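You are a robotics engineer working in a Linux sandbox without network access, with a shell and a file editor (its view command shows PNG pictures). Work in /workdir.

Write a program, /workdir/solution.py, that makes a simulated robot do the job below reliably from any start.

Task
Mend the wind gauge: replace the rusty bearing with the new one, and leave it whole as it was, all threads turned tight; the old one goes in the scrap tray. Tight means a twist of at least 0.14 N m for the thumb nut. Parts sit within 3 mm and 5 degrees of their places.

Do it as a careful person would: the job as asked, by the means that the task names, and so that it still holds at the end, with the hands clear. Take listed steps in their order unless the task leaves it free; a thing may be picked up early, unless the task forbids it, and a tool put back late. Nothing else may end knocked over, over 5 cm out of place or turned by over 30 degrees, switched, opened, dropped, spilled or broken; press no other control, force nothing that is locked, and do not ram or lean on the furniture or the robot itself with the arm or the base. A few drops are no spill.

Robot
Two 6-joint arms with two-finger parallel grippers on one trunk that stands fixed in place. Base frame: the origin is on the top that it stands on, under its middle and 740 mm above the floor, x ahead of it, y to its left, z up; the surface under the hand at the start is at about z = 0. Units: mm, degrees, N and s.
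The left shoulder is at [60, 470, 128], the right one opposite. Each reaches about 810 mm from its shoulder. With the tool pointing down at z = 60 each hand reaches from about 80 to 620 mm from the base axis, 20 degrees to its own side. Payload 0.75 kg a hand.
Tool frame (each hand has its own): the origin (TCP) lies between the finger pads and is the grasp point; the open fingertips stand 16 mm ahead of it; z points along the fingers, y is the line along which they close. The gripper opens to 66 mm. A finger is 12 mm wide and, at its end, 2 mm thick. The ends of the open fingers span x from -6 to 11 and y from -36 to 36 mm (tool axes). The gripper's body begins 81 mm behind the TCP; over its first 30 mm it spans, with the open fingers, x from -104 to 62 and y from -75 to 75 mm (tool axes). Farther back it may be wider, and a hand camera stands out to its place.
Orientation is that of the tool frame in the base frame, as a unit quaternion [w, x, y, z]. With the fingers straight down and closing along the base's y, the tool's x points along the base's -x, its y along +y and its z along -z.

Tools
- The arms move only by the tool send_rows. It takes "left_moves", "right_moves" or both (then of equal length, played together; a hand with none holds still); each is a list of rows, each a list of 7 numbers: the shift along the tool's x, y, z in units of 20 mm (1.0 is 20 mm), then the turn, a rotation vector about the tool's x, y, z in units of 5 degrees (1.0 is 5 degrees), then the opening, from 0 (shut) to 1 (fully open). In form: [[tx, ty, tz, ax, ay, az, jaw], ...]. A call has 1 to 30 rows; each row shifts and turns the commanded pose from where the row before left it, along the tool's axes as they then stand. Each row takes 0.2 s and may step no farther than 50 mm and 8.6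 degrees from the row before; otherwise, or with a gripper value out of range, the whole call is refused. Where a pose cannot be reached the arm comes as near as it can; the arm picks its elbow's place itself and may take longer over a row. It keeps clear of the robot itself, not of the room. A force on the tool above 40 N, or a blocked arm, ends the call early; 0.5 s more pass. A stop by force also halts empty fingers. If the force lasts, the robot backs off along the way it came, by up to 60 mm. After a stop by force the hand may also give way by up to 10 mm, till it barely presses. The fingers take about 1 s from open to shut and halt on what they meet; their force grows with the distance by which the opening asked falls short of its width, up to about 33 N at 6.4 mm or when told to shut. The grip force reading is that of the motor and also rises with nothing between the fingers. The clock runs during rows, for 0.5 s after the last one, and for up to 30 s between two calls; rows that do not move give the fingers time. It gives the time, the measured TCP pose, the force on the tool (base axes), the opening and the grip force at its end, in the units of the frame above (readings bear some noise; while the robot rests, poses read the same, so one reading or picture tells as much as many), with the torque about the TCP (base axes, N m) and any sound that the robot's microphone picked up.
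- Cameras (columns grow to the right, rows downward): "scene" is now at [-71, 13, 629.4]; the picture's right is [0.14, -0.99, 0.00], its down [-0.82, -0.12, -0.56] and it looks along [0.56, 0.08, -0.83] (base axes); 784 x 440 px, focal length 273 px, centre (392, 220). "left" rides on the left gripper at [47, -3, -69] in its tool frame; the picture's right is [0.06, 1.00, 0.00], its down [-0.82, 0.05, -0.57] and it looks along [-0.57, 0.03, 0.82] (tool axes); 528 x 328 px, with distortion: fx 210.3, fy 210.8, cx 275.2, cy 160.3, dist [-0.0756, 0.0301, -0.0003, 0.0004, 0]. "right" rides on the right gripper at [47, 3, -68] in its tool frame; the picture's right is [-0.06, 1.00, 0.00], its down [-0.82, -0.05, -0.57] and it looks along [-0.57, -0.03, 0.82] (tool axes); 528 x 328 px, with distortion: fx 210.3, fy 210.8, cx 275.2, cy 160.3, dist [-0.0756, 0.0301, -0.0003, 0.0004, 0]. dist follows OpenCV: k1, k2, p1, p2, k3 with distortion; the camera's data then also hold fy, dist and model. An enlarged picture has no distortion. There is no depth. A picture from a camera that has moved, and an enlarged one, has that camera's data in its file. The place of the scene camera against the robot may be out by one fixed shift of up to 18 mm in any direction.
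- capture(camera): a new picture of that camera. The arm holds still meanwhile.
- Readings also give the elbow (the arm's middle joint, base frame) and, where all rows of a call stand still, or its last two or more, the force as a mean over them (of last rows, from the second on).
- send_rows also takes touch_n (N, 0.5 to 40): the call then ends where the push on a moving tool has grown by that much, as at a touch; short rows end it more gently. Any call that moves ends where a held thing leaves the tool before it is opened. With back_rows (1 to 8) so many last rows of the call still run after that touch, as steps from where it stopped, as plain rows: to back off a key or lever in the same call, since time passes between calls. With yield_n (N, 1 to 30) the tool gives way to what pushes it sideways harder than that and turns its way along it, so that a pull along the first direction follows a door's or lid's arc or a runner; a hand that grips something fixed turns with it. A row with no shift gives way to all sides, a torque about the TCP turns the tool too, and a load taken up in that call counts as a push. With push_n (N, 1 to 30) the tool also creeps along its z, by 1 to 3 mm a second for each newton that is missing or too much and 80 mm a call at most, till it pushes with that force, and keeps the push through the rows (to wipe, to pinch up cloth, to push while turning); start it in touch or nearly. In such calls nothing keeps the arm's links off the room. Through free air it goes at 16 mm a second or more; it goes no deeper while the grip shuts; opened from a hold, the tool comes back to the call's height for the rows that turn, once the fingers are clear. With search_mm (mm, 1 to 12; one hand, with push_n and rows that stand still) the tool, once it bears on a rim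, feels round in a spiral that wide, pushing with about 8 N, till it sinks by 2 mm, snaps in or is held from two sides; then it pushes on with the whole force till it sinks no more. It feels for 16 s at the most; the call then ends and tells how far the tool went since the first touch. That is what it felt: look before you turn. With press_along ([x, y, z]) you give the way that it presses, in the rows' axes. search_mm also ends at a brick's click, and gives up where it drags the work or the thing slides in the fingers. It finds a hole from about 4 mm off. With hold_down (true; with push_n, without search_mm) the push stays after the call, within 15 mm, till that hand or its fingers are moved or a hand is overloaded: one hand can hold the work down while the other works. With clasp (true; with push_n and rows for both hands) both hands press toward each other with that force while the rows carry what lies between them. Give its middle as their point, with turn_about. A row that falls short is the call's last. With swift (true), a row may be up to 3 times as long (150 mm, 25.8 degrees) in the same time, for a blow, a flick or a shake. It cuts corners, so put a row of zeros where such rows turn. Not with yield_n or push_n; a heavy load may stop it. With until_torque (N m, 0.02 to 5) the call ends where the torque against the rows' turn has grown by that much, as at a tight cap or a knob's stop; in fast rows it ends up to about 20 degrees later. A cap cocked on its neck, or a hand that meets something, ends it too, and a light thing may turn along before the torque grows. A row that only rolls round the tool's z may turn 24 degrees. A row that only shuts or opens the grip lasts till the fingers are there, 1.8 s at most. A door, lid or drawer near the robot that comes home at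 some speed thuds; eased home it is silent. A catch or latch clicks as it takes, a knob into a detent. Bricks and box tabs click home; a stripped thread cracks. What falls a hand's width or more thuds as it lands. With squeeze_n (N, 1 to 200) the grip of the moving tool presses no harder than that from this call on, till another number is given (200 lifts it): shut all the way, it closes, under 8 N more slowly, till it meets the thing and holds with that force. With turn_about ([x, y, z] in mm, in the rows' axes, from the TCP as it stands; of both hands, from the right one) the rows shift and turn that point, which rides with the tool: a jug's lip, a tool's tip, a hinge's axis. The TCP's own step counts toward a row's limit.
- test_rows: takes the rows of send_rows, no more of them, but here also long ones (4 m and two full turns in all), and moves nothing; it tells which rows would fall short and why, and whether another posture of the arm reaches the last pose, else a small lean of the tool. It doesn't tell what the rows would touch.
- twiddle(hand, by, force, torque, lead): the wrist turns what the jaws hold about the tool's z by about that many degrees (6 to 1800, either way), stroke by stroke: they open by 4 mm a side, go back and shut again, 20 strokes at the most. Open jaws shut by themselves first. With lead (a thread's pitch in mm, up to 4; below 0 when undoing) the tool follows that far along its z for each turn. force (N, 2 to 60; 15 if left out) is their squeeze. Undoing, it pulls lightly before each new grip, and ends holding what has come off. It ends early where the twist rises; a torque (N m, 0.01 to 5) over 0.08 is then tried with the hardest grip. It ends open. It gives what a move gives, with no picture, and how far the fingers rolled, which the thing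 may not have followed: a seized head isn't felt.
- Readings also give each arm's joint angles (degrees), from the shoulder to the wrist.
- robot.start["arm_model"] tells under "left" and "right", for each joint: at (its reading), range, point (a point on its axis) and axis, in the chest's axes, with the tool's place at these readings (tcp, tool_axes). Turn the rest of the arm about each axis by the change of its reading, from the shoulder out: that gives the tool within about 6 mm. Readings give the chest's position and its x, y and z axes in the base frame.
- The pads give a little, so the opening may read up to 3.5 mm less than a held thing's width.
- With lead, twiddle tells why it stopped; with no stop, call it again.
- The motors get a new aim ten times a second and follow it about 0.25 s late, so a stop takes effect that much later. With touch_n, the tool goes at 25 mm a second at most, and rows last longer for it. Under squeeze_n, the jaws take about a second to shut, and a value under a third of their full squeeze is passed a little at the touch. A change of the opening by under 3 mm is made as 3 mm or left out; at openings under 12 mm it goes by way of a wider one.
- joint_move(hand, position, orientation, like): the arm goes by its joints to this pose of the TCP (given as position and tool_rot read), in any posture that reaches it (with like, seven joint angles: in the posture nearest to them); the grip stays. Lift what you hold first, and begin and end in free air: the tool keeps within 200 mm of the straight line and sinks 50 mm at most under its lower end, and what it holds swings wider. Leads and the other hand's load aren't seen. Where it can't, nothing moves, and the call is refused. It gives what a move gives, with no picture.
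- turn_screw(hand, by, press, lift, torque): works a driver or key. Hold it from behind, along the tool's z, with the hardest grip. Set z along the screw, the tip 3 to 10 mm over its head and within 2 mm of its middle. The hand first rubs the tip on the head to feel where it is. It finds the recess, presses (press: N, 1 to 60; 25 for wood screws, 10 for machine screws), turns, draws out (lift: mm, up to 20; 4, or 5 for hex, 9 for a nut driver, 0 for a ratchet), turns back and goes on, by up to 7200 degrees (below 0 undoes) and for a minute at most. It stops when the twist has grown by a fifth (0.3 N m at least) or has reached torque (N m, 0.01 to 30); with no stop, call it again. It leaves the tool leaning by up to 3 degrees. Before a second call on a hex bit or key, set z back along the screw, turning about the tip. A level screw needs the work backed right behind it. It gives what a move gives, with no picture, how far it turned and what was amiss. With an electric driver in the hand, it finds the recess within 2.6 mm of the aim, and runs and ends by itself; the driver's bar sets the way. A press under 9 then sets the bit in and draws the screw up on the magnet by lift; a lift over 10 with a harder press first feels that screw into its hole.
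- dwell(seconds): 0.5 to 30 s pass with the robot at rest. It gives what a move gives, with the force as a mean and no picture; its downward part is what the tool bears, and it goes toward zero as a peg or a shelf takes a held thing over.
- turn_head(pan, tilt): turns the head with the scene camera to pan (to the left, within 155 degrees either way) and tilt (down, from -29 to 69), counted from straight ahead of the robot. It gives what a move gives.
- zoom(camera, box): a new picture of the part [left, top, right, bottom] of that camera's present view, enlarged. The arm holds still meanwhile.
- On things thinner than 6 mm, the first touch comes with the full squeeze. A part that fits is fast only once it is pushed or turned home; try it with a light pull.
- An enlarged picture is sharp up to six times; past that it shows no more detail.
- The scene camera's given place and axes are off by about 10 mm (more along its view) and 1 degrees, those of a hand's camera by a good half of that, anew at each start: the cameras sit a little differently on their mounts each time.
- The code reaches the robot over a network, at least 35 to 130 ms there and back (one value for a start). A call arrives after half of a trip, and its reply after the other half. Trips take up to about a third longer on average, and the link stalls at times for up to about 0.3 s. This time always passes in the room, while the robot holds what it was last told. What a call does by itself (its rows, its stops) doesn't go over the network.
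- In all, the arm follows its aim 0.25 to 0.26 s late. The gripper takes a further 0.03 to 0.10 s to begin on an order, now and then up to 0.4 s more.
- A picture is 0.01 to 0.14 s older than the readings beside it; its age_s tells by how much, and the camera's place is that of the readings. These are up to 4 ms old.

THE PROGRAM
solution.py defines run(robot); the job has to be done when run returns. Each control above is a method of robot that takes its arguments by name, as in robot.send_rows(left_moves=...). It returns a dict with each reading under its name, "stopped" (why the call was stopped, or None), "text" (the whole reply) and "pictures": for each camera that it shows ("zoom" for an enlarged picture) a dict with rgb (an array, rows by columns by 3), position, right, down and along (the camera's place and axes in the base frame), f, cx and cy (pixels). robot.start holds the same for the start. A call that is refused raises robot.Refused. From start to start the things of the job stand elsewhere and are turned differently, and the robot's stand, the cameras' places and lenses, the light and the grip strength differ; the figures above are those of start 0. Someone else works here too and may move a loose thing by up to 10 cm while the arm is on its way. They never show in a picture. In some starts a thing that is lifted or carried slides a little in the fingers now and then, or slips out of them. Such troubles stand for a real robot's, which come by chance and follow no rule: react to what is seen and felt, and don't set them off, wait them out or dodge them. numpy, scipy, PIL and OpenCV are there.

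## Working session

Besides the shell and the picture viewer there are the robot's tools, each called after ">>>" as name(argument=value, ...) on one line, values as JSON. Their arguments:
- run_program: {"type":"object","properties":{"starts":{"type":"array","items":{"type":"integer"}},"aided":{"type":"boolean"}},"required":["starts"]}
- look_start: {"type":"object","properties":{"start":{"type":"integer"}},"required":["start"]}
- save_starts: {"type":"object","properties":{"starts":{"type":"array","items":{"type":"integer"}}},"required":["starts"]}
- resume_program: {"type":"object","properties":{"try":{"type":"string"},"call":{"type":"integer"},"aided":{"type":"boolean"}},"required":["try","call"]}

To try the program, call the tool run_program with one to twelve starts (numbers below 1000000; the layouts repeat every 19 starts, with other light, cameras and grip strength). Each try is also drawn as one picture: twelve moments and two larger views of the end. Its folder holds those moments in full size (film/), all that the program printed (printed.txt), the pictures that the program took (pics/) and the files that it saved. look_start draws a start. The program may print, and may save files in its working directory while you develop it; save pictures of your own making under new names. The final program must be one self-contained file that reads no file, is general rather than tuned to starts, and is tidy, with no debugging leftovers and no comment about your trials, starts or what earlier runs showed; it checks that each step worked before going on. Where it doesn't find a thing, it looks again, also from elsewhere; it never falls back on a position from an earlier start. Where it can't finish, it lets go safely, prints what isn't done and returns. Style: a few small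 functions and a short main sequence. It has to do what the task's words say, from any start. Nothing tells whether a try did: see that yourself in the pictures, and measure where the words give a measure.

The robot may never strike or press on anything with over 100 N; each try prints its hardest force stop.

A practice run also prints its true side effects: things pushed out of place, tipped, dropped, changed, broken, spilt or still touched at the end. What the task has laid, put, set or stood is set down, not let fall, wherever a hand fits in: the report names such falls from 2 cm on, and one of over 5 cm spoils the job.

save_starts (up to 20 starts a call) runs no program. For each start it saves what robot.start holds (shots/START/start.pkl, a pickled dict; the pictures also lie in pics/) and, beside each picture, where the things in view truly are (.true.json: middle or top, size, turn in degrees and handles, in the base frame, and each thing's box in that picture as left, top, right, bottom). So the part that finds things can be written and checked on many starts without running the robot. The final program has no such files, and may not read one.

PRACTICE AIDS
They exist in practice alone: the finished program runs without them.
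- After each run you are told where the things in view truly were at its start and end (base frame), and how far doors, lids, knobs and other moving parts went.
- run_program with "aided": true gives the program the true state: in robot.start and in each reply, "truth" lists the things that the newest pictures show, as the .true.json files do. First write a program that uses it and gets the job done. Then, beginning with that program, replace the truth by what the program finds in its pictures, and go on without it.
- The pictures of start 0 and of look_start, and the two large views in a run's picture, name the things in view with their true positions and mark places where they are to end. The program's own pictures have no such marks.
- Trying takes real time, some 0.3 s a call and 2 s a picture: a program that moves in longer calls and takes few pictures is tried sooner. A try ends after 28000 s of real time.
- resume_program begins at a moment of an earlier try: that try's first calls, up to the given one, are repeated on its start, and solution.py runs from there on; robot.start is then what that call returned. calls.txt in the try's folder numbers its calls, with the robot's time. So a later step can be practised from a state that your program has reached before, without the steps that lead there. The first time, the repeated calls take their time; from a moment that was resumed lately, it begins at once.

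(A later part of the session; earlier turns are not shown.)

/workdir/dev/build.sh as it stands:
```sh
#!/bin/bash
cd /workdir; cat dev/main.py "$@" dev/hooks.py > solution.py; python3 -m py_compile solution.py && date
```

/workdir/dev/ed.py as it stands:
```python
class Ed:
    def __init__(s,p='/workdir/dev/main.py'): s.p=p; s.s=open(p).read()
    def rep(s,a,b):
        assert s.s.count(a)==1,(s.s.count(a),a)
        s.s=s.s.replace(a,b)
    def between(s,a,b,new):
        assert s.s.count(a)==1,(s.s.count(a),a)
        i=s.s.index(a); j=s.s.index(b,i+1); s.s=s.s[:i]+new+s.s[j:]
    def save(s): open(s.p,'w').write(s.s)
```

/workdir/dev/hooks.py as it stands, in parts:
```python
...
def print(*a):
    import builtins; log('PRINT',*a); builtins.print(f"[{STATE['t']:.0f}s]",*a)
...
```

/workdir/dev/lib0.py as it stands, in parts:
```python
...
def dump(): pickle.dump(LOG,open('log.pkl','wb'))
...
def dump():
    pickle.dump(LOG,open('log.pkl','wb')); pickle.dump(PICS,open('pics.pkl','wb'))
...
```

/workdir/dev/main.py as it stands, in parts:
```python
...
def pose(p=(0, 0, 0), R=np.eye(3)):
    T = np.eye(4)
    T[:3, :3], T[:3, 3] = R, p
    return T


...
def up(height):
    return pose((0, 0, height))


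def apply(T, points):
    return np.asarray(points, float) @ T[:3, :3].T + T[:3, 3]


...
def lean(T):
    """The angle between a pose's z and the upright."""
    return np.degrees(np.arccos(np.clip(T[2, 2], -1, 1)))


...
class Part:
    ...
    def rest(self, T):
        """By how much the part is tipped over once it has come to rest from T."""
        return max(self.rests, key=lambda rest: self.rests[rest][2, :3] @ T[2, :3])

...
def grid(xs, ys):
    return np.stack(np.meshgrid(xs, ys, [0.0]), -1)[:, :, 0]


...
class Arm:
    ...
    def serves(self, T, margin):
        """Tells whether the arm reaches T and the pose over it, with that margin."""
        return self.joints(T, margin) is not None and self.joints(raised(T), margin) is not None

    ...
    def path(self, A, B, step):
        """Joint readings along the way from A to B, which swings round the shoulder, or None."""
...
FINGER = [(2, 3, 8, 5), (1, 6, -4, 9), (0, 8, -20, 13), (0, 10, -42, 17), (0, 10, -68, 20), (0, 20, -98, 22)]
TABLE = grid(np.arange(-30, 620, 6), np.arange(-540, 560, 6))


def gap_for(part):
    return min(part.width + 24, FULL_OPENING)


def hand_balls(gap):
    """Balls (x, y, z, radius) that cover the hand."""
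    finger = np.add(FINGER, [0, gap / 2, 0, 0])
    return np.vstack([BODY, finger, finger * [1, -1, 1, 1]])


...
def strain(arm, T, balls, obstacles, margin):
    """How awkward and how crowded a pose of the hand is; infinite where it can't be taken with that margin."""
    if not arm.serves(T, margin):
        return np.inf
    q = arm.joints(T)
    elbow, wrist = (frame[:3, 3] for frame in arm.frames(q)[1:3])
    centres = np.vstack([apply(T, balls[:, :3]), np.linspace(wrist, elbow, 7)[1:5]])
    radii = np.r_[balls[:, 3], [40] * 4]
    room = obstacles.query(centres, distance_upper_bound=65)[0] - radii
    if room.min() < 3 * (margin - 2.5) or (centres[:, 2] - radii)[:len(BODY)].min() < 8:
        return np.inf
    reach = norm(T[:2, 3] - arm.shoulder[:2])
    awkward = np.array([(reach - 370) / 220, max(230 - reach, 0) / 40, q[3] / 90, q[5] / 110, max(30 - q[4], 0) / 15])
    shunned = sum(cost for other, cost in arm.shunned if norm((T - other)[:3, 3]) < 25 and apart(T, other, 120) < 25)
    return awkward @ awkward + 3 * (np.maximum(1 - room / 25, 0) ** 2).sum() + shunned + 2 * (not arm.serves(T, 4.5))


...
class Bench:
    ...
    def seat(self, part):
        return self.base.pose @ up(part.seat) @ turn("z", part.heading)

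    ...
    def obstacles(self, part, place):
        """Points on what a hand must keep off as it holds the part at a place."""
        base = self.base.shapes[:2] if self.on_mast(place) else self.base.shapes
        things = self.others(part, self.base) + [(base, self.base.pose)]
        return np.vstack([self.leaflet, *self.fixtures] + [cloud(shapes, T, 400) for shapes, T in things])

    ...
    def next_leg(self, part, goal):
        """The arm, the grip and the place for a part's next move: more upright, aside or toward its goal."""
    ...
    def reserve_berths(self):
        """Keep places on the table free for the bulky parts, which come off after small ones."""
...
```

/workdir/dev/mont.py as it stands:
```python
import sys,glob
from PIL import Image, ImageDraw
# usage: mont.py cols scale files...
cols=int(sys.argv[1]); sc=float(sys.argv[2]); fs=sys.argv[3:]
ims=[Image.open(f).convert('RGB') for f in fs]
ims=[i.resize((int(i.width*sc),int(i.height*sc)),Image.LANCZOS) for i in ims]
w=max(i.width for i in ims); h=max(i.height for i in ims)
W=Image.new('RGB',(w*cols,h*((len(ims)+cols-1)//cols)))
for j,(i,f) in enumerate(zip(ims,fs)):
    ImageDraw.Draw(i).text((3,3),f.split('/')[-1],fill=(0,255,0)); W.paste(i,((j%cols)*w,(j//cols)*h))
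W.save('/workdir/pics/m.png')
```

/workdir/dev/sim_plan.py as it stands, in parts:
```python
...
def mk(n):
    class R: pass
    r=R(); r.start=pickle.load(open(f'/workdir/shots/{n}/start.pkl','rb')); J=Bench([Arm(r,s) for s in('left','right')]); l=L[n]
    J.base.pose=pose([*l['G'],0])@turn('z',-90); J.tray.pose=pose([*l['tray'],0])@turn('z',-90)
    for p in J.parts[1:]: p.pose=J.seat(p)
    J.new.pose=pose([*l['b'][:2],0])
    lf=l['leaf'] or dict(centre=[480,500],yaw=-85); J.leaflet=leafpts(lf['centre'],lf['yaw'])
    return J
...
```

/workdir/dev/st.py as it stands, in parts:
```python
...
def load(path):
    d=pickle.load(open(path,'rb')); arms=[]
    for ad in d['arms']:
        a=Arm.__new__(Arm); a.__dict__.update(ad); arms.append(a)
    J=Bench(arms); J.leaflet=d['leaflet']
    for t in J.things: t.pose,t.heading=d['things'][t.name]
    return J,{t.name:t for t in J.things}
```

```bash
cd /workdir && ls runs/036_start8016/pics | wc -l; ls runs/036_start8016/pics | head -6; cat runs/036_start8016/pics/$(ls runs/036_start8016/pics | grep json | sed -n 30p); python3 - <<'E'
import glob,json,os,numpy as np
calls={int(l.split()[0]):float(l.split()[1]) for l in open('/workdir/runs/036_start8016/calls.txt') if l[0].isdigit()}
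fs=sorted(glob.glob('/workdir/runs/036_start8016/pics/*.json'))
print(len(fs),[os.path.basename(f) for f in fs[-5:]])
E
```

```text
412
000_left.json
000_left.png
000_right.json
000_right.png
000_scene.json
000_scene.png
{"position": [233.1, 136.4, 298.7], "right": [0.5408, 0.8402, -0.0406], "down": [0.6981, -0.4214, 0.5789], "along": [0.4692, -0.3414, -0.8144], "f": 404.7, "cx": 273.6, "cy": 321.0, "age_s": 0.048}206 ['953_zoom.json', '958_zoom.json', '959_zoom.json', '962_zoom.json', '965_zoom.json']
```

```bash
cd /workdir && python3 - <<'E'
import glob,json,os,numpy as np
calls={int(l.split()[0]):float(l.split()[1]) for l in open('/workdir/runs/036_start8016/calls.txt') if l[0].isdigit()}
fs=sorted(glob.glob('/workdir/runs/036_start8016/pics/*.json'))
last=None;out=[]
for f in fs:
    n=int(os.path.basename(f).split('_')[0]); d=json.load(open(f))
    if n<40: continue
    p=np.array(d['position']); a=np.array(d['along'])
    if last is None or np.linalg.norm(p[:2]-last[:2])>40: out.append(f"c{n} {calls.get(n,0):.0f}s {p.round().astype(int).tolist()}")
    last=p
print(' | '.join(out))
E
```

```text
c42 87s [155, 124, 340] | c44 92s [182, 248, 285] | c51 100s [-76, 6, 624] | c58 113s [242, 142, 298] | c1070 0s [181, 247, 289] | c139 248s [276, 62, 301] | c144 255s [242, 308, 120] | c156 270s [212, 143, 262] | c171 293s [147, 223, 101] | c183 305s [258, 164, 272] | c201 333s [-76, 6, 624] | c210 343s [181, 251, 385] | c220 358s [-76, 6, 624] | c226 366s [222, 152, 252] | c236 380s [215, 382, 105] | c250 405s [260, 172, 237] | c259 420s [202, 67, 117] | c271 443s [220, 168, 183] | c281 463s [394, 74, 93] | c297 488s [243, 36, 167] | c307 497s [159, -242, 130] | c313 507s [310, -225, 95] | c328 528s [204, 329, 108] | c339 537s [232, 176, 266] | c365 573s [395, 75, 114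] | c377 585s [220, 168, 269] | c401 618s [203, 63, 140] | c410 627s [237, 164, 295] | c437 667s [220, 375, 123] | c448 683s [240, 165, 281] | c479 721s [391, 198, 134] | c489 733s [323, 95, 290] | c515 780s [251, 165, 272] | c553 826s [140, 212, 128] | c559 833s [-76, 6, 624] | c567 844s [160, 224, 110] | c576 861s [204, 147, 265] | c607 910s [246, 305, 137] | c622 945s [278, 61, 301] | c727 1128s [230, 124, 300] | c731 1136s [183, 248, 288] | c735 1143s [155, 124, 344] | c738 1149s [306, 215, 348] | c742 1153s [182, 252, 385] | c746 1163s [-76, 6, 624] | c751 1171s [242, 145, 298] | c835 1289s [282, 61, 302] | c840 1297s [161, 266, 116] | c852 1311s [222, 136, 269] | c863 1328s [226, 43, 112] | c874 1340s [250, 164, 274] | c910 1396s [219, 50, 130] | c920 1419s [218, 140, 290] | c946 1476s [159, 257, 140] | c958 1500s [279, 64, 301]
```

```bash
cd /workdir && sed -n 176,222p runs/036_start8016/calls.txt | tr '\n' ';'; echo; ls runs/036_start8016/pics | grep png | awk -F_ '$1>=180 && $1<=222 || $1>=476 && $1<=520' | tr '\n' ' '; python3 dev/mont.py 2 1 runs/036_start8016/film/05_363s.png runs/036_start8016/film/07_724s.png && echo ok
```

```text
176 301.1 s send_rows;177 301.2 s zoom;178 301.5 s zoom;179 303.1 s zoom;180 304.2 s zoom;181 304.5 s zoom;182 305.0 s zoom;183 305.3 s zoom;184 307.7 s send_rows;185 310.5 s send_rows;186 310.6 s zoom;187 311.5 s zoom;188 313.7 s test_rows;189 313.9 s test_rows;190 318.9 s send_rows;191 320.1 s send_rows;192 320.3 s zoom;193 321.3 s zoom;194 323.4 s send_rows;195 324.8 s send_rows;196 327.1 s send_rows;197 327.2 s zoom;198 327.6 s test_rows;199 330.9 s send_rows;200 333.3 s send_rows;201 333.4 s zoom;202 334.9 s send_rows;203 336.0 s send_rows;204 337.2 s send_rows;205 338.2 s send_rows;206 339.5 s send_rows;207 341.1 s send_rows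;208 341.2 s zoom;209 342.6 s test_rows;210 342.8 s test_rows;211 345.0 s send_rows;212 348.2 s send_rows;213 349.7 s send_rows;214 349.8 s zoom;215 350.7 s zoom;216 352.9 s send_rows;217 354.4 s send_rows;218 357.0 s send_rows;219 357.1 s zoom;220 357.5 s test_rows;221 359.5 s send_rows;222 361.8 s send_rows;
183_zoom.png 184_zoom.png 193_zoom.png 201_zoom.png 202_zoom.png 203_zoom.png 204_zoom.png 205_zoom.png 207_zoom.png 208_zoom.png 210_zoom.png 211_zoom.png 212_zoom.png 213_zoom.png 214_zoom.png 215_zoom.png 216_zoom.png 220_zoom.png 221_zoom.png 479_zoom.png 481_zoom.png 486_zoom.png 489_zoom.png 490_zoom.png 493_zoom.png 495_zoom.png 508_zoom.png 509_zoom.png 515_zoom.png 516_zoom.png ok
```

View /workdir/pics/m.png

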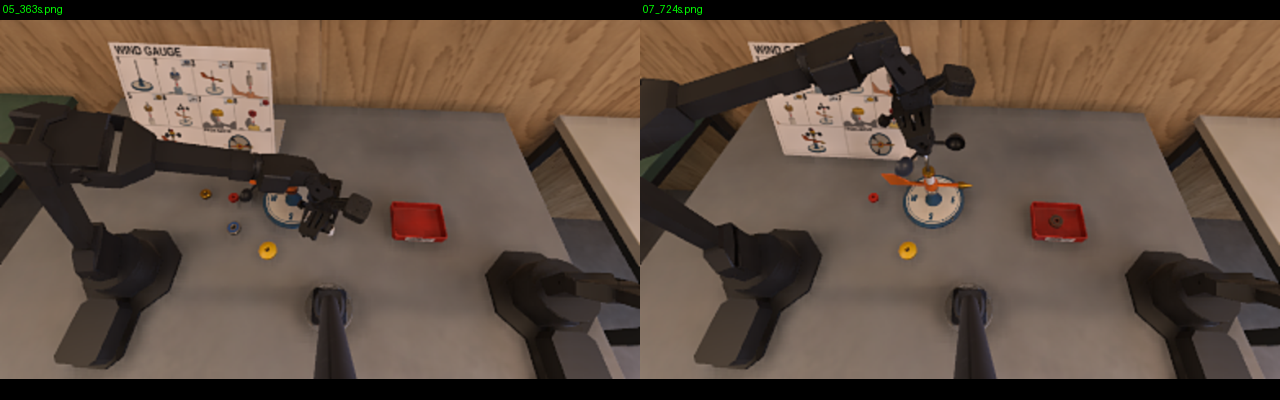

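```bash
cd /workdir && P=runs/036_start8016/pics; for n in 183 184 193 201 202 208 210 220; do echo $n $(python3 -c "import json;d=json.load(open('$P/${n}_zoom.json'));print(d['position'],d['along'])"); done; python3 dev/mont.py 4 0.6 $P/183_zoom.png $P/184_zoom.png $P/193_zoom.png $P/201_zoom.png $P/202_zoom.png $P/208_zoom.png $P/210_zoom.png $P/220_zoom.png && echo ok
```

```text
183 [257.9, 164.4, 272.4] [0.1868, -0.7029, -0.6863]
184 [257.8, 164.5, 272.3] [0.1867, -0.7028, -0.6865]
193 [260.9, 163.7, 288.3] [0.1526, -0.7344, -0.6612]
201 [-75.6, 6.1, 624.2] [0.5123, 0.0366, -0.8581]
202 [-75.6, 6.1, 624.2] [0.5123, 0.0366, -0.8581]
208 [-75.6, 6.1, 624.2] [0.5123, 0.0366, -0.8581]
210 [181.1, 251.4, 384.9] [0.3911, -0.6098, -0.6894]
220 [-75.6, 6.1, 624.2] [0.5123, 0.0366, -0.8581]
ok
```

View /workdir/pics/m.png

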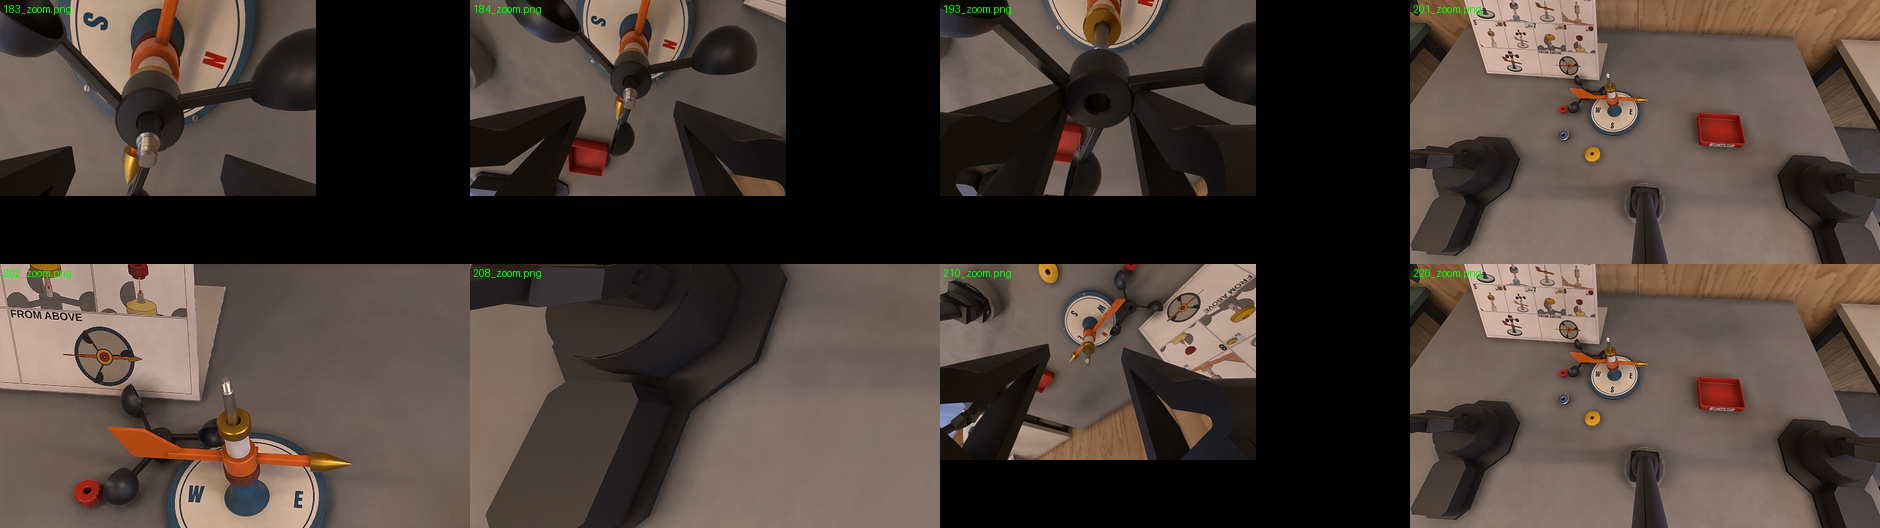

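```bash
cd /workdir && cd dev && python3 - <<'E'
from ed import Ed
e=Ed()
e.rep('''TABLE = grid(np.arange(-30, 620, 6), np.arange(-540, 560, 6))
''','''TABLE = grid(np.arange(-30, 620, 6), np.arange(-540, 560, 6))
WAY_DOWN = np.array([[(0, 0, height)] for height in range(40, 161, 24)])
''')
e.rep('''    """How awkward and how crowded a pose of the hand is; infinite where it can't be taken with that margin."""
''','''    """How awkward and crowded a pose of the hand is, and the way down to it; infinite where it lacks that margin."""
''')
e.rep('''    reach = norm(T[:2, 3] - arm.shoulder[:2])
    awkward''','''    passage = (obstacles.query(centres + WAY_DOWN, distance_upper_bound=65)[0] - radii).min()
    crowded = 3 * (np.maximum(1 - room / 25, 0) ** 2).sum() + 15 * max(1 - passage / 22, 0) ** 2
    reach = norm(T[:2, 3] - arm.shoulder[:2])
    awkward''')
e.rep('''    return awkward @ awkward + 3 * (np.maximum(1 - room / 25, 0) ** 2).sum() + shunned + 2 * (not arm.serves(T, 4.5))
''','''    return awkward @ awkward + crowded + shunned + 2 * (not arm.serves(T, 4.5))
''')
e.save()
E
cat > t_way.py <<'E'
import sys,importlib,pickle,time,os; os.environ['OMP_NUM_THREADS']='1'; sys.path.insert(0,'/workdir/dev')
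M=importlib.import_module(sys.argv[1]); sys.modules['main']=M
from sim_plan import *
def passage(J,p,a,T,place):
    b=hand_balls(gap_for(p)); tree=cKDTree(J.obstacles(p,place))
    return min((tree.query(apply(up(h)@T,b[:,:3]))[0]-b[:,3]).min() for h in range(40,200,8))
def step(J,p,goal,out):
    t=time.time(); a,g,to=J.next_leg(p,goal); dt=time.time()-t
    r=passage(J,p,a,p.pose@g,p.pose),passage(J,p,a,to@g,to)
    out.append((p.name,a.side[0],round(180-lean(g)),to[:2,3].round().astype(int).tolist(),round(min(r)),round(dt,1)))
    p.pose=to; p.berth=None
    return not p.rest(to) if goal is None else norm((to-goal)[:3,3])<1
def one(n):
    J=mk(n); out=[]
    try:
        J.reserve_berths()
        for p in J.parts[:1:-1]: step(J,p,None,out)
        while not step(J,J.old,J.tray.pose@up(4),out): pass
        for p in J.parts[:1]+J.parts[2:]:
            while not step(J,p,J.seat(p),out): pass
    except Trouble as e: out.append(('TROUBLE '+str(e),'',0,[],-99,0))
    return n,out
if __name__=='__main__':
    from multiprocessing import Pool
    res=dict(Pool(4).map(one,range(19))); pickle.dump(res,open(f'/tmp/way_{sys.argv[1]}.pkl','wb'))
    for n,out in res.items(): print(n,len(out),'cpu',round(sum(o[-1] for o in out),1),[o[:5] for o in out if o[4]<16])
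E
nproc; echo v8; python3 t_way.py main_v8; cp main.py main_new.py; echo new; python3 t_way.py main_new
```

```text
2
v8
0 14 cpu 13.8 []
1 14 cpu 14.1 [('hood', 'l', 10, [320, 180], 12), ('hood', 'l', 10, [226, 60], 12)]
2 14 cpu 12.5 []
3 14 cpu 9.7 []
4 14 cpu 13.0 []
5 14 cpu 13.4 []
6 14 cpu 11.9 [('nut', 'l', 0, [290, 30], 12), ('nut', 'l', 0, [226, 160], 7)]
7 14 cpu 14.9 []
8 14 cpu 13.0 []
9 14 cpu 16.1 []
10 14 cpu 11.1 []
11 14 cpu 14.4 []
12 14 cpu 13.3 []
13 14 cpu 12.1 [('nut', 'l', 0, [140, 240], -1), ('nut', 'l', 0, [276, 160], -1)]
14 14 cpu 12.4 [('nut', 'l', 0, [260, 180], 13), ('nut', 'l', 0, [326, 60], 13)]
15 14 cpu 13.2 []
16 14 cpu 6.7 []
17 14 cpu 5.0 [('hood', 'l', 20, [380, 0], 1), ('hood', 'l', 20, [276, 110], 1)]
18 14 cpu 5.6 []
new
0 14 cpu 16.5 []
1 14 cpu 16.1 []
2 14 cpu 14.4 []
3 14 cpu 10.7 []
4 14 cpu 14.6 []
5 14 cpu 14.9 []
6 14 cpu 13.2 []
7 14 cpu 17.0 []
8 14 cpu 16.0 []
9 14 cpu 19.3 []
10 14 cpu 13.2 []
11 14 cpu 17.1 []
12 14 cpu 16.1 []
13 14 cpu 15.0 []
14 14 cpu 16.6 []
15 14 cpu 14.8 []
16 14 cpu 7.9 []
17 14 cpu 5.9 []
18 14 cpu 7.0 []
```

```bash
cd /workdir/dev && python3 - <<'E'
import pickle
a=pickle.load(open('/tmp/way_main_v8.pkl','rb')); b=pickle.load(open('/tmp/way_main_new.pkl','rb'))
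for n in a:
    d=[(x[0][:5],x[1]+str(x[2]),x[3],'=>',y[1]+str(y[2]),y[3]) for x,y in zip(a[n],b[n]) if x[:4]!=y[:4]]
    if d: print(n,' ; '.join(' '.join(map(str,k)) for k in d))
E
cat cover.py; rm -f main_new.py
```

```text
4 nut l0 [170, 210] => l0 [290, 270] ; hood l10 [290, 270] => l10 [140, 210]
7 nut l0 [200, 210] => l0 [230, 210] ; hood l10 [140, 270] => l10 [140, 240] ; bush l15 [140, 180] => l15 [290, 180] ; space l15 [230, 270] => l15 [170, 180]
11 nut l0 [380, 150] => l0 [140, 270]
13 nut l0 [140, 240] => l0 [380, 90] ; hood l10 [410, 60] => l10 [140, 240] ; bush l15 [470, 120] => l15 [470, 90] ; space l15 [200, 270] => l15 [260, 360] ; vane l30 [260, 0] => l30 [290, 0]
14 nut l0 [260, 180] => l0 [230, 180] ; hood l10 [170, 150] => l20 [170, 120] ; rotor l10 [260, 270] => l10 [260, 300] ; space l15 [200, 300] => l15 [170, 210]
15 nut l0 [170, 210] => l0 [140, 240] ; space l15 [350, 0] => l15 [170, 180]
17 hood l20 [380, 0] => l30 [470, 30] ; hood l20 [276, 110] => l30 [276, 110]
from sim_plan import *
for n in map(int,sys.argv[1:]):
    J=mk(n); strip(J,True); b=np.array(L[n]['b'][:2]); print(n,b)
    for dx in range(100,-101,-25):
        s=''
        for dy in range(100,-101,-25):
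            if np.hypot(dx,dy)>104: s+='   '; continue
            J.new.pose=pose([*(b+[dx,dy]),0])
            ob=cKDTree(J.obstacles(J.new,np.eye(4))); 
            if ob.query(J.new.pose[:3,3]+[0,0,7])[0]<20 or norm(J.new.pose[:2,3]-[60,470])<112 or norm((J.new.pose-J.base.pose)[:2,3])<95: s+='  #'; continue
            try: ok,a,g=show(J,J.new,J.seat(J.new),True); s+='  .' if ok else f'{180-lean(g):3.0f}'
            except Trouble: s+='  X'
        print(s)
```

```bash
cd /workdir && awk 'length>120' dev/main.py; dev/build.sh
```

```text
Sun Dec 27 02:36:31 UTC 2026
```

>>> run_program(starts=[9000,9001,9002,9004,9007,9010,9012,9013,9017,9023], aided=true)

```text
start 9000: the program ran to its end; ended at 957 s after 643 calls; force stops 0; side effects: none; picture: runs/038_start9000/film.png
truly, at the start (base frame, mm): new bearing middle [165.0, 363.0, 7.0], turned -19.0 degrees; wind vane middle [276.0, 166.0, 97.0], turned -90.0 degrees; long spacer middle [276.0, 160.0, 114.0], turned -90.0 degrees; brass bush middle [276.0, 160.0, 136.0], turned -90.0 degrees; cup rotor middle [274.0, 145.0, 162.0], turned -90.0 degrees; rain hood middle [276.0, 160.0, 174.0], turned -90.0 degrees; thumb nut middle [276.0, 160.0, 192.0], turned -90.0 degrees; rusty bearing middle [276.0, 160.0, 67.0], turned -90.0 degrees; scrap tray top [226.0, -170.0, 4.0], turned -90.0 degrees; leaflet middle [505.0, 485.0, 133.0], turned -76.0 degrees; scrap tray middle [226.0, -170.0, 15.0], turned -90.0 degrees
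truly, at the end (base frame, mm): new bearing middle [276.0, 160.0, 67.0], turned 88.0 degrees; wind vane middle [276.0, 166.0, 97.0], turned -90.0 degrees; long spacer middle [276.0, 160.0, 114.0], turned -76.0 degrees; brass bush middle [276.0, 160.0, 136.0], turned -110.0 degrees; cup rotor middle [274.0, 144.0, 162.0], turned -90.0 degrees; rain hood middle [276.0, 160.0, 174.0], turned -20.0 degrees; thumb nut middle [276.0, 160.0, 192.0], turned 148.0 degrees; rusty bearing middle [227.0, -171.0, 11.0], turned 21.0 degrees; scrap tray top [226.0, -170.0, 4.0], turned -90.0 degrees; leaflet middle [505.0, 485.0, 133.0], turned -76.0 degrees
[947s] The wind gauge is mended.

start 9001: the program ran to its end; ended at 926 s after 617 calls; force stops 0; side effects: none; picture: runs/038_start9001/film.png
truly, at the start (base frame, mm): new bearing middle [103.0, 301.0, 7.0], turned -24.0 degrees; wind vane middle [326.0, 66.0, 97.0], turned -90.0 degrees; long spacer middle [326.0, 60.0, 114.0], turned -90.0 degrees; brass bush middle [326.0, 60.0, 136.0], turned -90.0 degrees; cup rotor middle [324.0, 45.0, 162.0], turned -90.0 degrees; rain hood middle [326.0, 60.0, 174.0], turned -90.0 degrees; thumb nut middle [326.0, 60.0, 192.0], turned -90.0 degrees; rusty bearing middle [326.0, 60.0, 67.0], turned -90.0 degrees; scrap tray top [276.0, -270.0, 4.0], turned -90.0 degrees; scrap tray middle [276.0, -270.0, 15.0], turned -90.0 degrees
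truly, at the end (base frame, mm): new bearing middle [326.0, 60.0, 67.0], turned 97.0 degrees; wind vane middle [326.0, 65.0, 97.0], turned -90.0 degrees; long spacer middle [326.0, 60.0, 114.0], turned -73.0 degrees; brass bush middle [326.0, 60.0, 136.0], turned -111.0 degrees; cup rotor middle [324.0, 44.0, 162.0], turned -90.0 degrees; rain hood middle [326.0, 60.0, 174.0], turned -20.0 degrees; thumb nut middle [326.0, 60.0, 192.0], turned 153.0 degrees; rusty bearing middle [279.0, -270.0, 11.0], turned -140.0 degrees; scrap tray top [276.0, -270.0, 4.0], turned -90.0 degrees; leaflet middle [522.0, 489.0, 133.0], turned -97.0 degrees; scrap tray middle [276.0, -270.0, 15.0], turned -90.0 degrees
[916s] The wind gauge is mended.

start 9002: the program ran to its end; ended at 1026 s after 688 calls; force stops 0; side effects: none; picture: runs/038_start9002/film.png
truly, at the start (base frame, mm): new bearing middle [139.0, 344.0, 7.0], turned -160.0 degrees; wind vane middle [276.0, 116.0, 97.0], turned -90.0 degrees; long spacer middle [276.0, 110.0, 114.0], turned -90.0 degrees; brass bush middle [276.0, 110.0, 136.0], turned -90.0 degrees; cup rotor middle [274.0, 95.0, 162.0], turned -90.0 degrees; rain hood middle [276.0, 110.0, 174.0], turned -90.0 degrees; thumb nut middle [276.0, 110.0, 192.0], turned -90.0 degrees; rusty bearing middle [276.0, 110.0, 67.0], turned -90.0 degrees; scrap tray top [226.0, -220.0, 4.0], turned -90.0 degrees; leaflet middle [515.0, 467.0, 133.0], turned -79.0 degrees; scrap tray middle [226.0, -220.0, 15.0], turned -90.0 degrees
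truly, at the end (base frame, mm): new bearing middle [276.0, 110.0, 67.0], turned 117.0 degrees; wind vane middle [276.0, 116.0, 97.0], turned -90.0 degrees; long spacer middle [276.0, 110.0, 114.0], turned 175.0 degrees; brass bush middle [277.0, 110.0, 136.0], turned -120.0 degrees; cup rotor middle [274.0, 95.0, 162.0], turned -89.0 degrees; rain hood middle [276.0, 110.0, 174.0], turned -71.0 degrees; thumb nut middle [276.0, 110.0, 192.0], turned 161.0 degrees; rusty bearing middle [229.0, -221.0, 11.0], turned -137.0 degrees; scrap tray top [226.0, -220.0, 4.0], turned -90.0 degrees; leaflet middle [515.0, 467.0, 133.0], turned -79.0 degrees; scrap tray middle [226.0, -220.0, 15.0], turned -90.0 degrees
[338s] Starting over: the spacer slipped out.
[476s] Starting over: the left arm was stopped.
[1016s] The wind gauge is mended.

start 9004: the program ran to its end; ended at 986 s after 668 calls; force stops 0; side effects: none; picture: runs/038_start9004/film.png
truly, at the start (base frame, mm): new bearing middle [181.0, 255.0, 7.0], turned -31.0 degrees; wind vane middle [276.0, 116.0, 97.0], turned -90.0 degrees; long spacer middle [276.0, 110.0, 114.0], turned -90.0 degrees; brass bush middle [276.0, 110.0, 136.0], turned -90.0 degrees; cup rotor middle [274.0, 95.0, 162.0], turned -90.0 degrees; rain hood middle [276.0, 110.0, 174.0], turned -90.0 degrees; thumb nut middle [276.0, 110.0, 192.0], turned -90.0 degrees; rusty bearing middle [276.0, 110.0, 67.0], turned -90.0 degrees; scrap tray top [226.0, -220.0, 4.0], turned -90.0 degrees; leaflet middle [506.0, 390.0, 133.0], turned -91.0 degrees; scrap tray middle [226.0, -220.0, 15.0], turned -90.0 degrees
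truly, at the end (base frame, mm): new bearing middle [276.0, 110.0, 67.0], turned 19.0 degrees; wind vane middle [276.0, 116.0, 97.0], turned -90.0 degrees; long spacer middle [276.0, 110.0, 114.0], turned -49.0 degrees; brass bush middle [276.0, 110.0, 136.0], turned -125.0 degrees; cup rotor middle [274.0, 95.0, 162.0], turned -90.0 degrees; rain hood middle [276.0, 110.0, 174.0], turned -84.0 degrees; thumb nut middle [276.0, 110.0, 192.0], turned 128.0 degrees; rusty bearing middle [229.0, -218.0, 11.0], turned 23.0 degrees; scrap tray top [226.0, -220.0, 4.0], turned -90.0 degrees; leaflet middle [506.0, 390.0, 133.0], turned -91.0 degrees
[566s] Starting over: the spacer isn't where it was.
[977s] The wind gauge is mended.

start 9007: the program ran to its end; ended at 1047 s after 656 calls; force stops 0; side effects: none; picture: runs/038_start9007/film.png
truly, at the start (base frame, mm): new bearing middle [261.0, 274.0, 7.0], turned -24.0 degrees; wind vane middle [226.0, 66.0, 97.0], turned -90.0 degrees; long spacer middle [226.0, 60.0, 114.0], turned -90.0 degrees; brass bush middle [226.0, 60.0, 136.0], turned -90.0 degrees; cup rotor middle [224.0, 45.0, 162.0], turned -90.0 degrees; rain hood middle [226.0, 60.0, 174.0], turned -90.0 degrees; thumb nut middle [226.0, 60.0, 192.0], turned -90.0 degrees; rusty bearing middle [226.0, 60.0, 67.0], turned -90.0 degrees; scrap tray top [176.0, -270.0, 4.0], turned -90.0 degrees; leaflet middle [465.0, 438.0, 133.0], turned -95.0 degrees; scrap tray middle [176.0, -270.0, 15.0], turned -90.0 degrees
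truly, at the end (base frame, mm): new bearing middle [226.0, 59.0, 67.0], turned -15.0 degrees; wind vane middle [226.0, 66.0, 97.0], turned -90.0 degrees; long spacer middle [226.0, 59.0, 114.0], turned -92.0 degrees; brass bush middle [226.0, 59.0, 136.0], turned -81.0 degrees; cup rotor middle [225.0, 45.0, 162.0], turned -88.0 degrees; rain hood middle [226.0, 60.0, 174.0], turned -13.0 degrees; thumb nut middle [226.0, 60.0, 192.0], turned 147.0 degrees; rusty bearing middle [178.0, -270.0, 11.0], turned 1.0 degrees; scrap tray top [176.0, -270.0, 4.0], turned -90.0 degrees; leaflet middle [465.0, 438.0, 133.0], turned -95.0 degrees; scrap tray middle [176.0, -270.0, 15.0], turned -90.0 degrees
[1036s] The wind gauge is mended.

start 9010: the program ran to its end; ended at 1015 s after 657 calls; force stops 0; side effects: none; picture: runs/038_start9010/film.png
truly, at the start (base frame, mm): new bearing middle [185.0, 314.0, 7.0], turned -170.0 degrees; wind vane middle [276.0, 116.0, 97.0], turned -90.0 degrees; long spacer middle [276.0, 110.0, 114.0], turned -90.0 degrees; brass bush middle [276.0, 110.0, 136.0], turned -90.0 degrees; cup rotor middle [274.0, 95.0, 162.0], turned -90.0 degrees; rain hood middle [276.0, 110.0, 174.0], turned -90.0 degrees; thumb nut middle [276.0, 110.0, 192.0], turned -90.0 degrees; rusty bearing middle [276.0, 110.0, 67.0], turned -90.0 degrees; scrap tray top [226.0, -220.0, 4.0], turned -90.0 degrees; scrap tray middle [226.0, -220.0, 15.0], turned -90.0 degrees; leaflet middle [478.0, 513.0, 133.0], turned -87.0 degrees
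truly, at the end (base frame, mm): new bearing middle [276.0, 110.0, 67.0], turned -91.0 degrees; wind vane middle [276.0, 116.0, 97.0], turned -90.0 degrees; long spacer middle [276.0, 110.0, 114.0], turned -85.0 degrees; brass bush middle [277.0, 110.0, 136.0], turned -81.0 degrees; cup rotor middle [275.0, 95.0, 162.0], turned -88.0 degrees; rain hood middle [277.0, 110.0, 174.0], turned -19.0 degrees; thumb nut middle [276.0, 110.0, 192.0], turned 143.0 degrees; rusty bearing middle [236.0, -220.0, 11.0], turned 13.0 degrees; scrap tray top [226.0, -220.0, 4.0], turned -90.0 degrees; leaflet middle [478.0, 513.0, 133.0], turned -87.0 degrees; scrap tray middle [226.0, -220.0, 15.0], turned -90.0 degrees
[306s] Starting over: the bush slipped out.
[512s] Starting over: the vane isn't where it was.
[1006s] The wind gauge is mended.

start 9012: the program ran to its end; ended at 964 s after 641 calls; force stops 0; side effects: none; picture: runs/038_start9012/film.png
truly, at the start (base frame, mm): new bearing middle [394.0, 121.0, 7.0], turned 10.0 degrees; wind vane middle [226.0, 166.0, 97.0], turned -90.0 degrees; long spacer middle [226.0, 160.0, 114.0], turned -90.0 degrees; brass bush middle [226.0, 160.0, 136.0], turned -90.0 degrees; cup rotor middle [224.0, 145.0, 162.0], turned -90.0 degrees; rain hood middle [226.0, 160.0, 174.0], turned -90.0 degrees; thumb nut middle [226.0, 160.0, 192.0], turned -90.0 degrees; rusty bearing middle [226.0, 160.0, 67.0], turned -90.0 degrees; scrap tray top [176.0, -170.0, 4.0], turned -90.0 degrees; leaflet middle [505.0, 444.0, 133.0], turned -86.0 degrees
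truly, at the end (base frame, mm): new bearing middle [226.0, 160.0, 67.0], turned 8.0 degrees; wind vane middle [226.0, 166.0, 97.0], turned -87.0 degrees; long spacer middle [226.0, 160.0, 114.0], turned -72.0 degrees; brass bush middle [226.0, 160.0, 136.0], turned -111.0 degrees; cup rotor middle [224.0, 144.0, 162.0], turned -89.0 degrees; rain hood middle [226.0, 160.0, 174.0], turned -137.0 degrees; thumb nut middle [226.0, 160.0, 192.0], turned 54.0 degrees; rusty bearing middle [178.0, -171.0, 11.0], turned -2.0 degrees; scrap tray top [176.0, -170.0, 4.0], turned -90.0 degrees; leaflet middle [505.0, 444.0, 133.0], turned -86.0 degrees
[953s] The wind gauge is mended.

start 9013: the program ran to its end; ended at 1036 s after 675 calls; force stops 0; side effects: none; picture: runs/038_start9013/film.png
truly, at the start (base frame, mm): new bearing middle [169.0, 380.0, 7.0], turned -35.0 degrees; wind vane middle [226.0, 66.0, 97.0], turned -90.0 degrees; long spacer middle [226.0, 60.0, 114.0], turned -90.0 degrees; brass bush middle [226.0, 60.0, 136.0], turned -90.0 degrees; cup rotor middle [224.0, 45.0, 162.0], turned -90.0 degrees; rain hood middle [226.0, 60.0, 174.0], turned -90.0 degrees; thumb nut middle [226.0, 60.0, 192.0], turned -90.0 degrees; rusty bearing middle [226.0, 60.0, 67.0], turned -90.0 degrees; scrap tray top [176.0, -270.0, 4.0], turned -90.0 degrees; leaflet middle [419.0, 496.0, 133.0], turned -80.0 degrees; scrap tray middle [176.0, -270.0, 15.0], turned -90.0 degrees
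truly, at the end (base frame, mm): new bearing middle [226.0, 60.0, 67.0], turned -59.0 degrees; wind vane middle [226.0, 66.0, 97.0], turned -90.0 degrees; long spacer middle [226.0, 60.0, 114.0], turned -91.0 degrees; brass bush middle [226.0, 60.0, 136.0], turned -91.0 degrees; cup rotor middle [224.0, 45.0, 162.0], turned -90.0 degrees; rain hood middle [227.0, 60.0, 174.0], turned -52.0 degrees; thumb nut middle [226.0, 60.0, 192.0], turned 134.0 degrees; rusty bearing middle [175.0, -269.0, 11.0], turned 0.0 degrees; scrap tray top [176.0, -270.0, 4.0], turned -90.0 degrees; leaflet middle [419.0, 496.0, 133.0], turned -80.0 degrees; scrap tray middle [176.0, -270.0, 15.0], turned -90.0 degrees
[460s] Starting over: the left arm was stopped.
[682s] Starting over: the rotor isn't where it was.
[1026s] The wind gauge is mended.

start 9017: the program ran to its end; ended at 940 s after 623 calls; force stops 0; side effects: none; picture: runs/038_start9017/film.png
truly, at the start (base frame, mm): new bearing middle [233.0, 248.0, 7.0], turned 80.0 degrees; wind vane middle [226.0, 116.0, 97.0], turned -90.0 degrees; long spacer middle [226.0, 110.0, 114.0], turned -90.0 degrees; brass bush middle [226.0, 110.0, 136.0], turned -90.0 degrees; cup rotor middle [224.0, 95.0, 162.0], turned -90.0 degrees; rain hood middle [226.0, 110.0, 174.0], turned -90.0 degrees; thumb nut middle [226.0, 110.0, 192.0], turned -90.0 degrees; rusty bearing middle [226.0, 110.0, 67.0], turned -90.0 degrees; scrap tray top [176.0, -220.0, 4.0], turned -90.0 degrees; leaflet middle [436.0, 494.0, 133.0], turned -79.0 degrees; scrap tray middle [176.0, -220.0, 15.0], turned -90.0 degrees
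truly, at the end (base frame, mm): new bearing middle [226.0, 110.0, 67.0], turned 131.0 degrees; wind vane middle [226.0, 115.0, 97.0], turned -90.0 degrees; long spacer middle [226.0, 109.0, 114.0], turned -81.0 degrees; brass bush middle [226.0, 110.0, 136.0], turned -84.0 degrees; cup rotor middle [224.0, 95.0, 162.0], turned -89.0 degrees; rain hood middle [226.0, 110.0, 174.0], turned -19.0 degrees; thumb nut middle [226.0, 110.0, 192.0], turned 140.0 degrees; rusty bearing middle [177.0, -224.0, 11.0], turned -9.0 degrees; scrap tray top [174.0, -223.0, 4.0], turned -90.0 degrees; leaflet middle [436.0, 494.0, 133.0], turned -79.0 degrees
[930s] The wind gauge is mended.

start 9023: the program ran to its end; ended at 940 s after 611 calls; force stops 0; side effects: none; picture: runs/038_start9023/film.png
truly, at the start (base frame, mm): new bearing middle [181.0, 255.0, 7.0], turned -31.0 degrees; wind vane middle [276.0, 116.0, 97.0], turned -90.0 degrees; long spacer middle [276.0, 110.0, 114.0], turned -90.0 degrees; brass bush middle [276.0, 110.0, 136.0], turned -90.0 degrees; cup rotor middle [274.0, 95.0, 162.0], turned -90.0 degrees; rain hood middle [276.0, 110.0, 174.0], turned -90.0 degrees; thumb nut middle [276.0, 110.0, 192.0], turned -90.0 degrees; rusty bearing middle [276.0, 110.0, 67.0], turned -90.0 degrees; scrap tray top [226.0, -220.0, 4.0], turned -90.0 degrees; leaflet middle [506.0, 390.0, 133.0], turned -91.0 degrees; scrap tray middle [226.0, -220.0, 15.0], turned -90.0 degrees
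truly, at the end (base frame, mm): new bearing middle [276.0, 110.0, 67.0], turned 51.0 degrees; wind vane middle [276.0, 116.0, 97.0], turned -90.0 degrees; long spacer middle [276.0, 110.0, 114.0], turned -70.0 degrees; brass bush middle [276.0, 110.0, 136.0], turned -110.0 degrees; cup rotor middle [274.0, 94.0, 162.0], turned -90.0 degrees; rain hood middle [276.0, 110.0, 174.0], turned -49.0 degrees; thumb nut middle [276.0, 110.0, 192.0], turned 150.0 degrees; rusty bearing middle [228.0, -219.0, 11.0], turned -138.0 degrees; scrap tray top [226.0, -220.0, 4.0], turned -90.0 degrees; leaflet middle [506.0, 390.0, 133.0], turned -91.0 degrees
[670s] Starting over: the hood isn't where it was.
[930s] The wind gauge is mended.
```

```bash
cd /workdir && cp dev/main.py solution.py && cp dev/main.py dev/main_v9.py; grep -h "stopped in row" runs/038_*/log.txt | grep -v "torque\|twist" | cut -c1-200; for s in 9002 9013; do grep -B3 -A1 "arm was stopped" runs/038_start$s/log.txt | cut -c1-210; done; for d in runs/038_*; do echo $d $(awk '/tighten_nut/{f=1} f&&/roll/{print $NF}' $d/log.txt | tr '\n' ' '); done
```

```text
[338s c211]   ! send_rows stopped in row 7 (left hand): the held thing left the tool; the commanded pose is now the measured one ['stopped in row 7 (left hand): the held thing left the tool; the comma
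[306s c188]   ! send_rows stopped in row 8 (left hand): the held thing left the tool; the commanded pose is now the measured one ['stopped in row 8 (left hand): the held thing left the tool; the comma
[475s c299]   fit77 steel+seal q=0.73 c=0.85 d=[-5.73 -4.32  0.8   0.    0.    0.  ] |z|=1.3
[476s c300]   ! send_rows None ["left hand out of reach, approached as far as the arm can: row 2 (row 2: the arm would meet the robot's body; short by 4.0 mm and 0.0 degrees)"]
[476s c300]   move l [ -54.9  165.8   43.8 -125.1   30.     0. ] miss [ 5.46  1.28 12.82] 0.6deg F [2.4 1.4 4.8] o58.9 STOPPED
[476s c300] PRINT Starting over: the left arm was stopped.
[476s c300] > recover new bearing 
[458s c282]   move l [-37.9 144.5 230.  137.9  30.    0. ] miss [-0.39 -0.64 -0.4 ] 0.2deg F [2.  0.  2.2] o58.9 
[460s c283]   ! send_rows None ["left hand out of reach, approached as far as the arm can: row 6 (row 6: the arm would meet the robot's body; short by 4.0 mm and 0.0 degrees)"]
[460s c283]   move l [-37.9 144.5  71.2 137.9  30.    0. ] miss [-0.3  -1.   26.49] 0.8deg F [ 0.9 -1.3  3.3] o58.9 STOPPED
[460s c283] PRINT Starting over: the left arm was stopped.
[460s c283] > recover new bearing 
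runs/038_start9000 -0.10 -0.09 -0.13 -0.17 -0.09 -0.37 -0.36 -0.41 -0.56
runs/038_start9001 -0.12 -0.07 -0.09 -0.09 -0.11 -0.34 -0.39
runs/038_start9002 -0.08 -0.13 -0.09 -0.11 -0.14 -0.26 -0.24 -0.23 -0.20 -0.11 -0.15 -0.27 -0.34 -0.31 -0.34 -0.38 -0.41
runs/038_start9004 -0.15 -0.16 -0.16 -0.16 -0.13 -0.34 -0.36 -0.36 -0.38 -0.40 -0.43 -0.41 -0.73
runs/038_start9007 -0.06 -0.11 -0.10 -0.12 -0.08 -0.35 -0.31 -0.09 -0.19 -0.18 -0.21 -0.32 -0.32 -0.33 -0.30 -0.38 -0.39 -0.48
runs/038_start9010 -0.13 -0.09 -0.14 -0.10 -0.10 -0.36 -0.36 -0.38 -0.36 -0.37 -0.56
runs/038_start9012 -0.06 -0.09 -0.13 -0.10 -0.10 -0.39 -0.57
runs/038_start9013 -0.12 -0.09 -0.12 -0.11 -0.04 -0.35 -0.33 -0.33 -0.44 -0.70
runs/038_start9017 -0.12 -0.13 -0.12 -0.07 -0.10 -0.36 -0.37 -0.35 -0.36 -0.54
runs/038_start9023 -0.14 -0.12 -0.12 -0.18 -0.13 -0.41 -0.60
```

```bash
cd /workdir && cmp solution.py dev/main.py && python3 -m py_compile solution.py && grep -nE "truth|open\(|pickle|TODO|start [0-9]" solution.py; python3 -m pyflakes solution.py 2>&1 | head -3
```

```text
python3.13: No module named pyflakes
```

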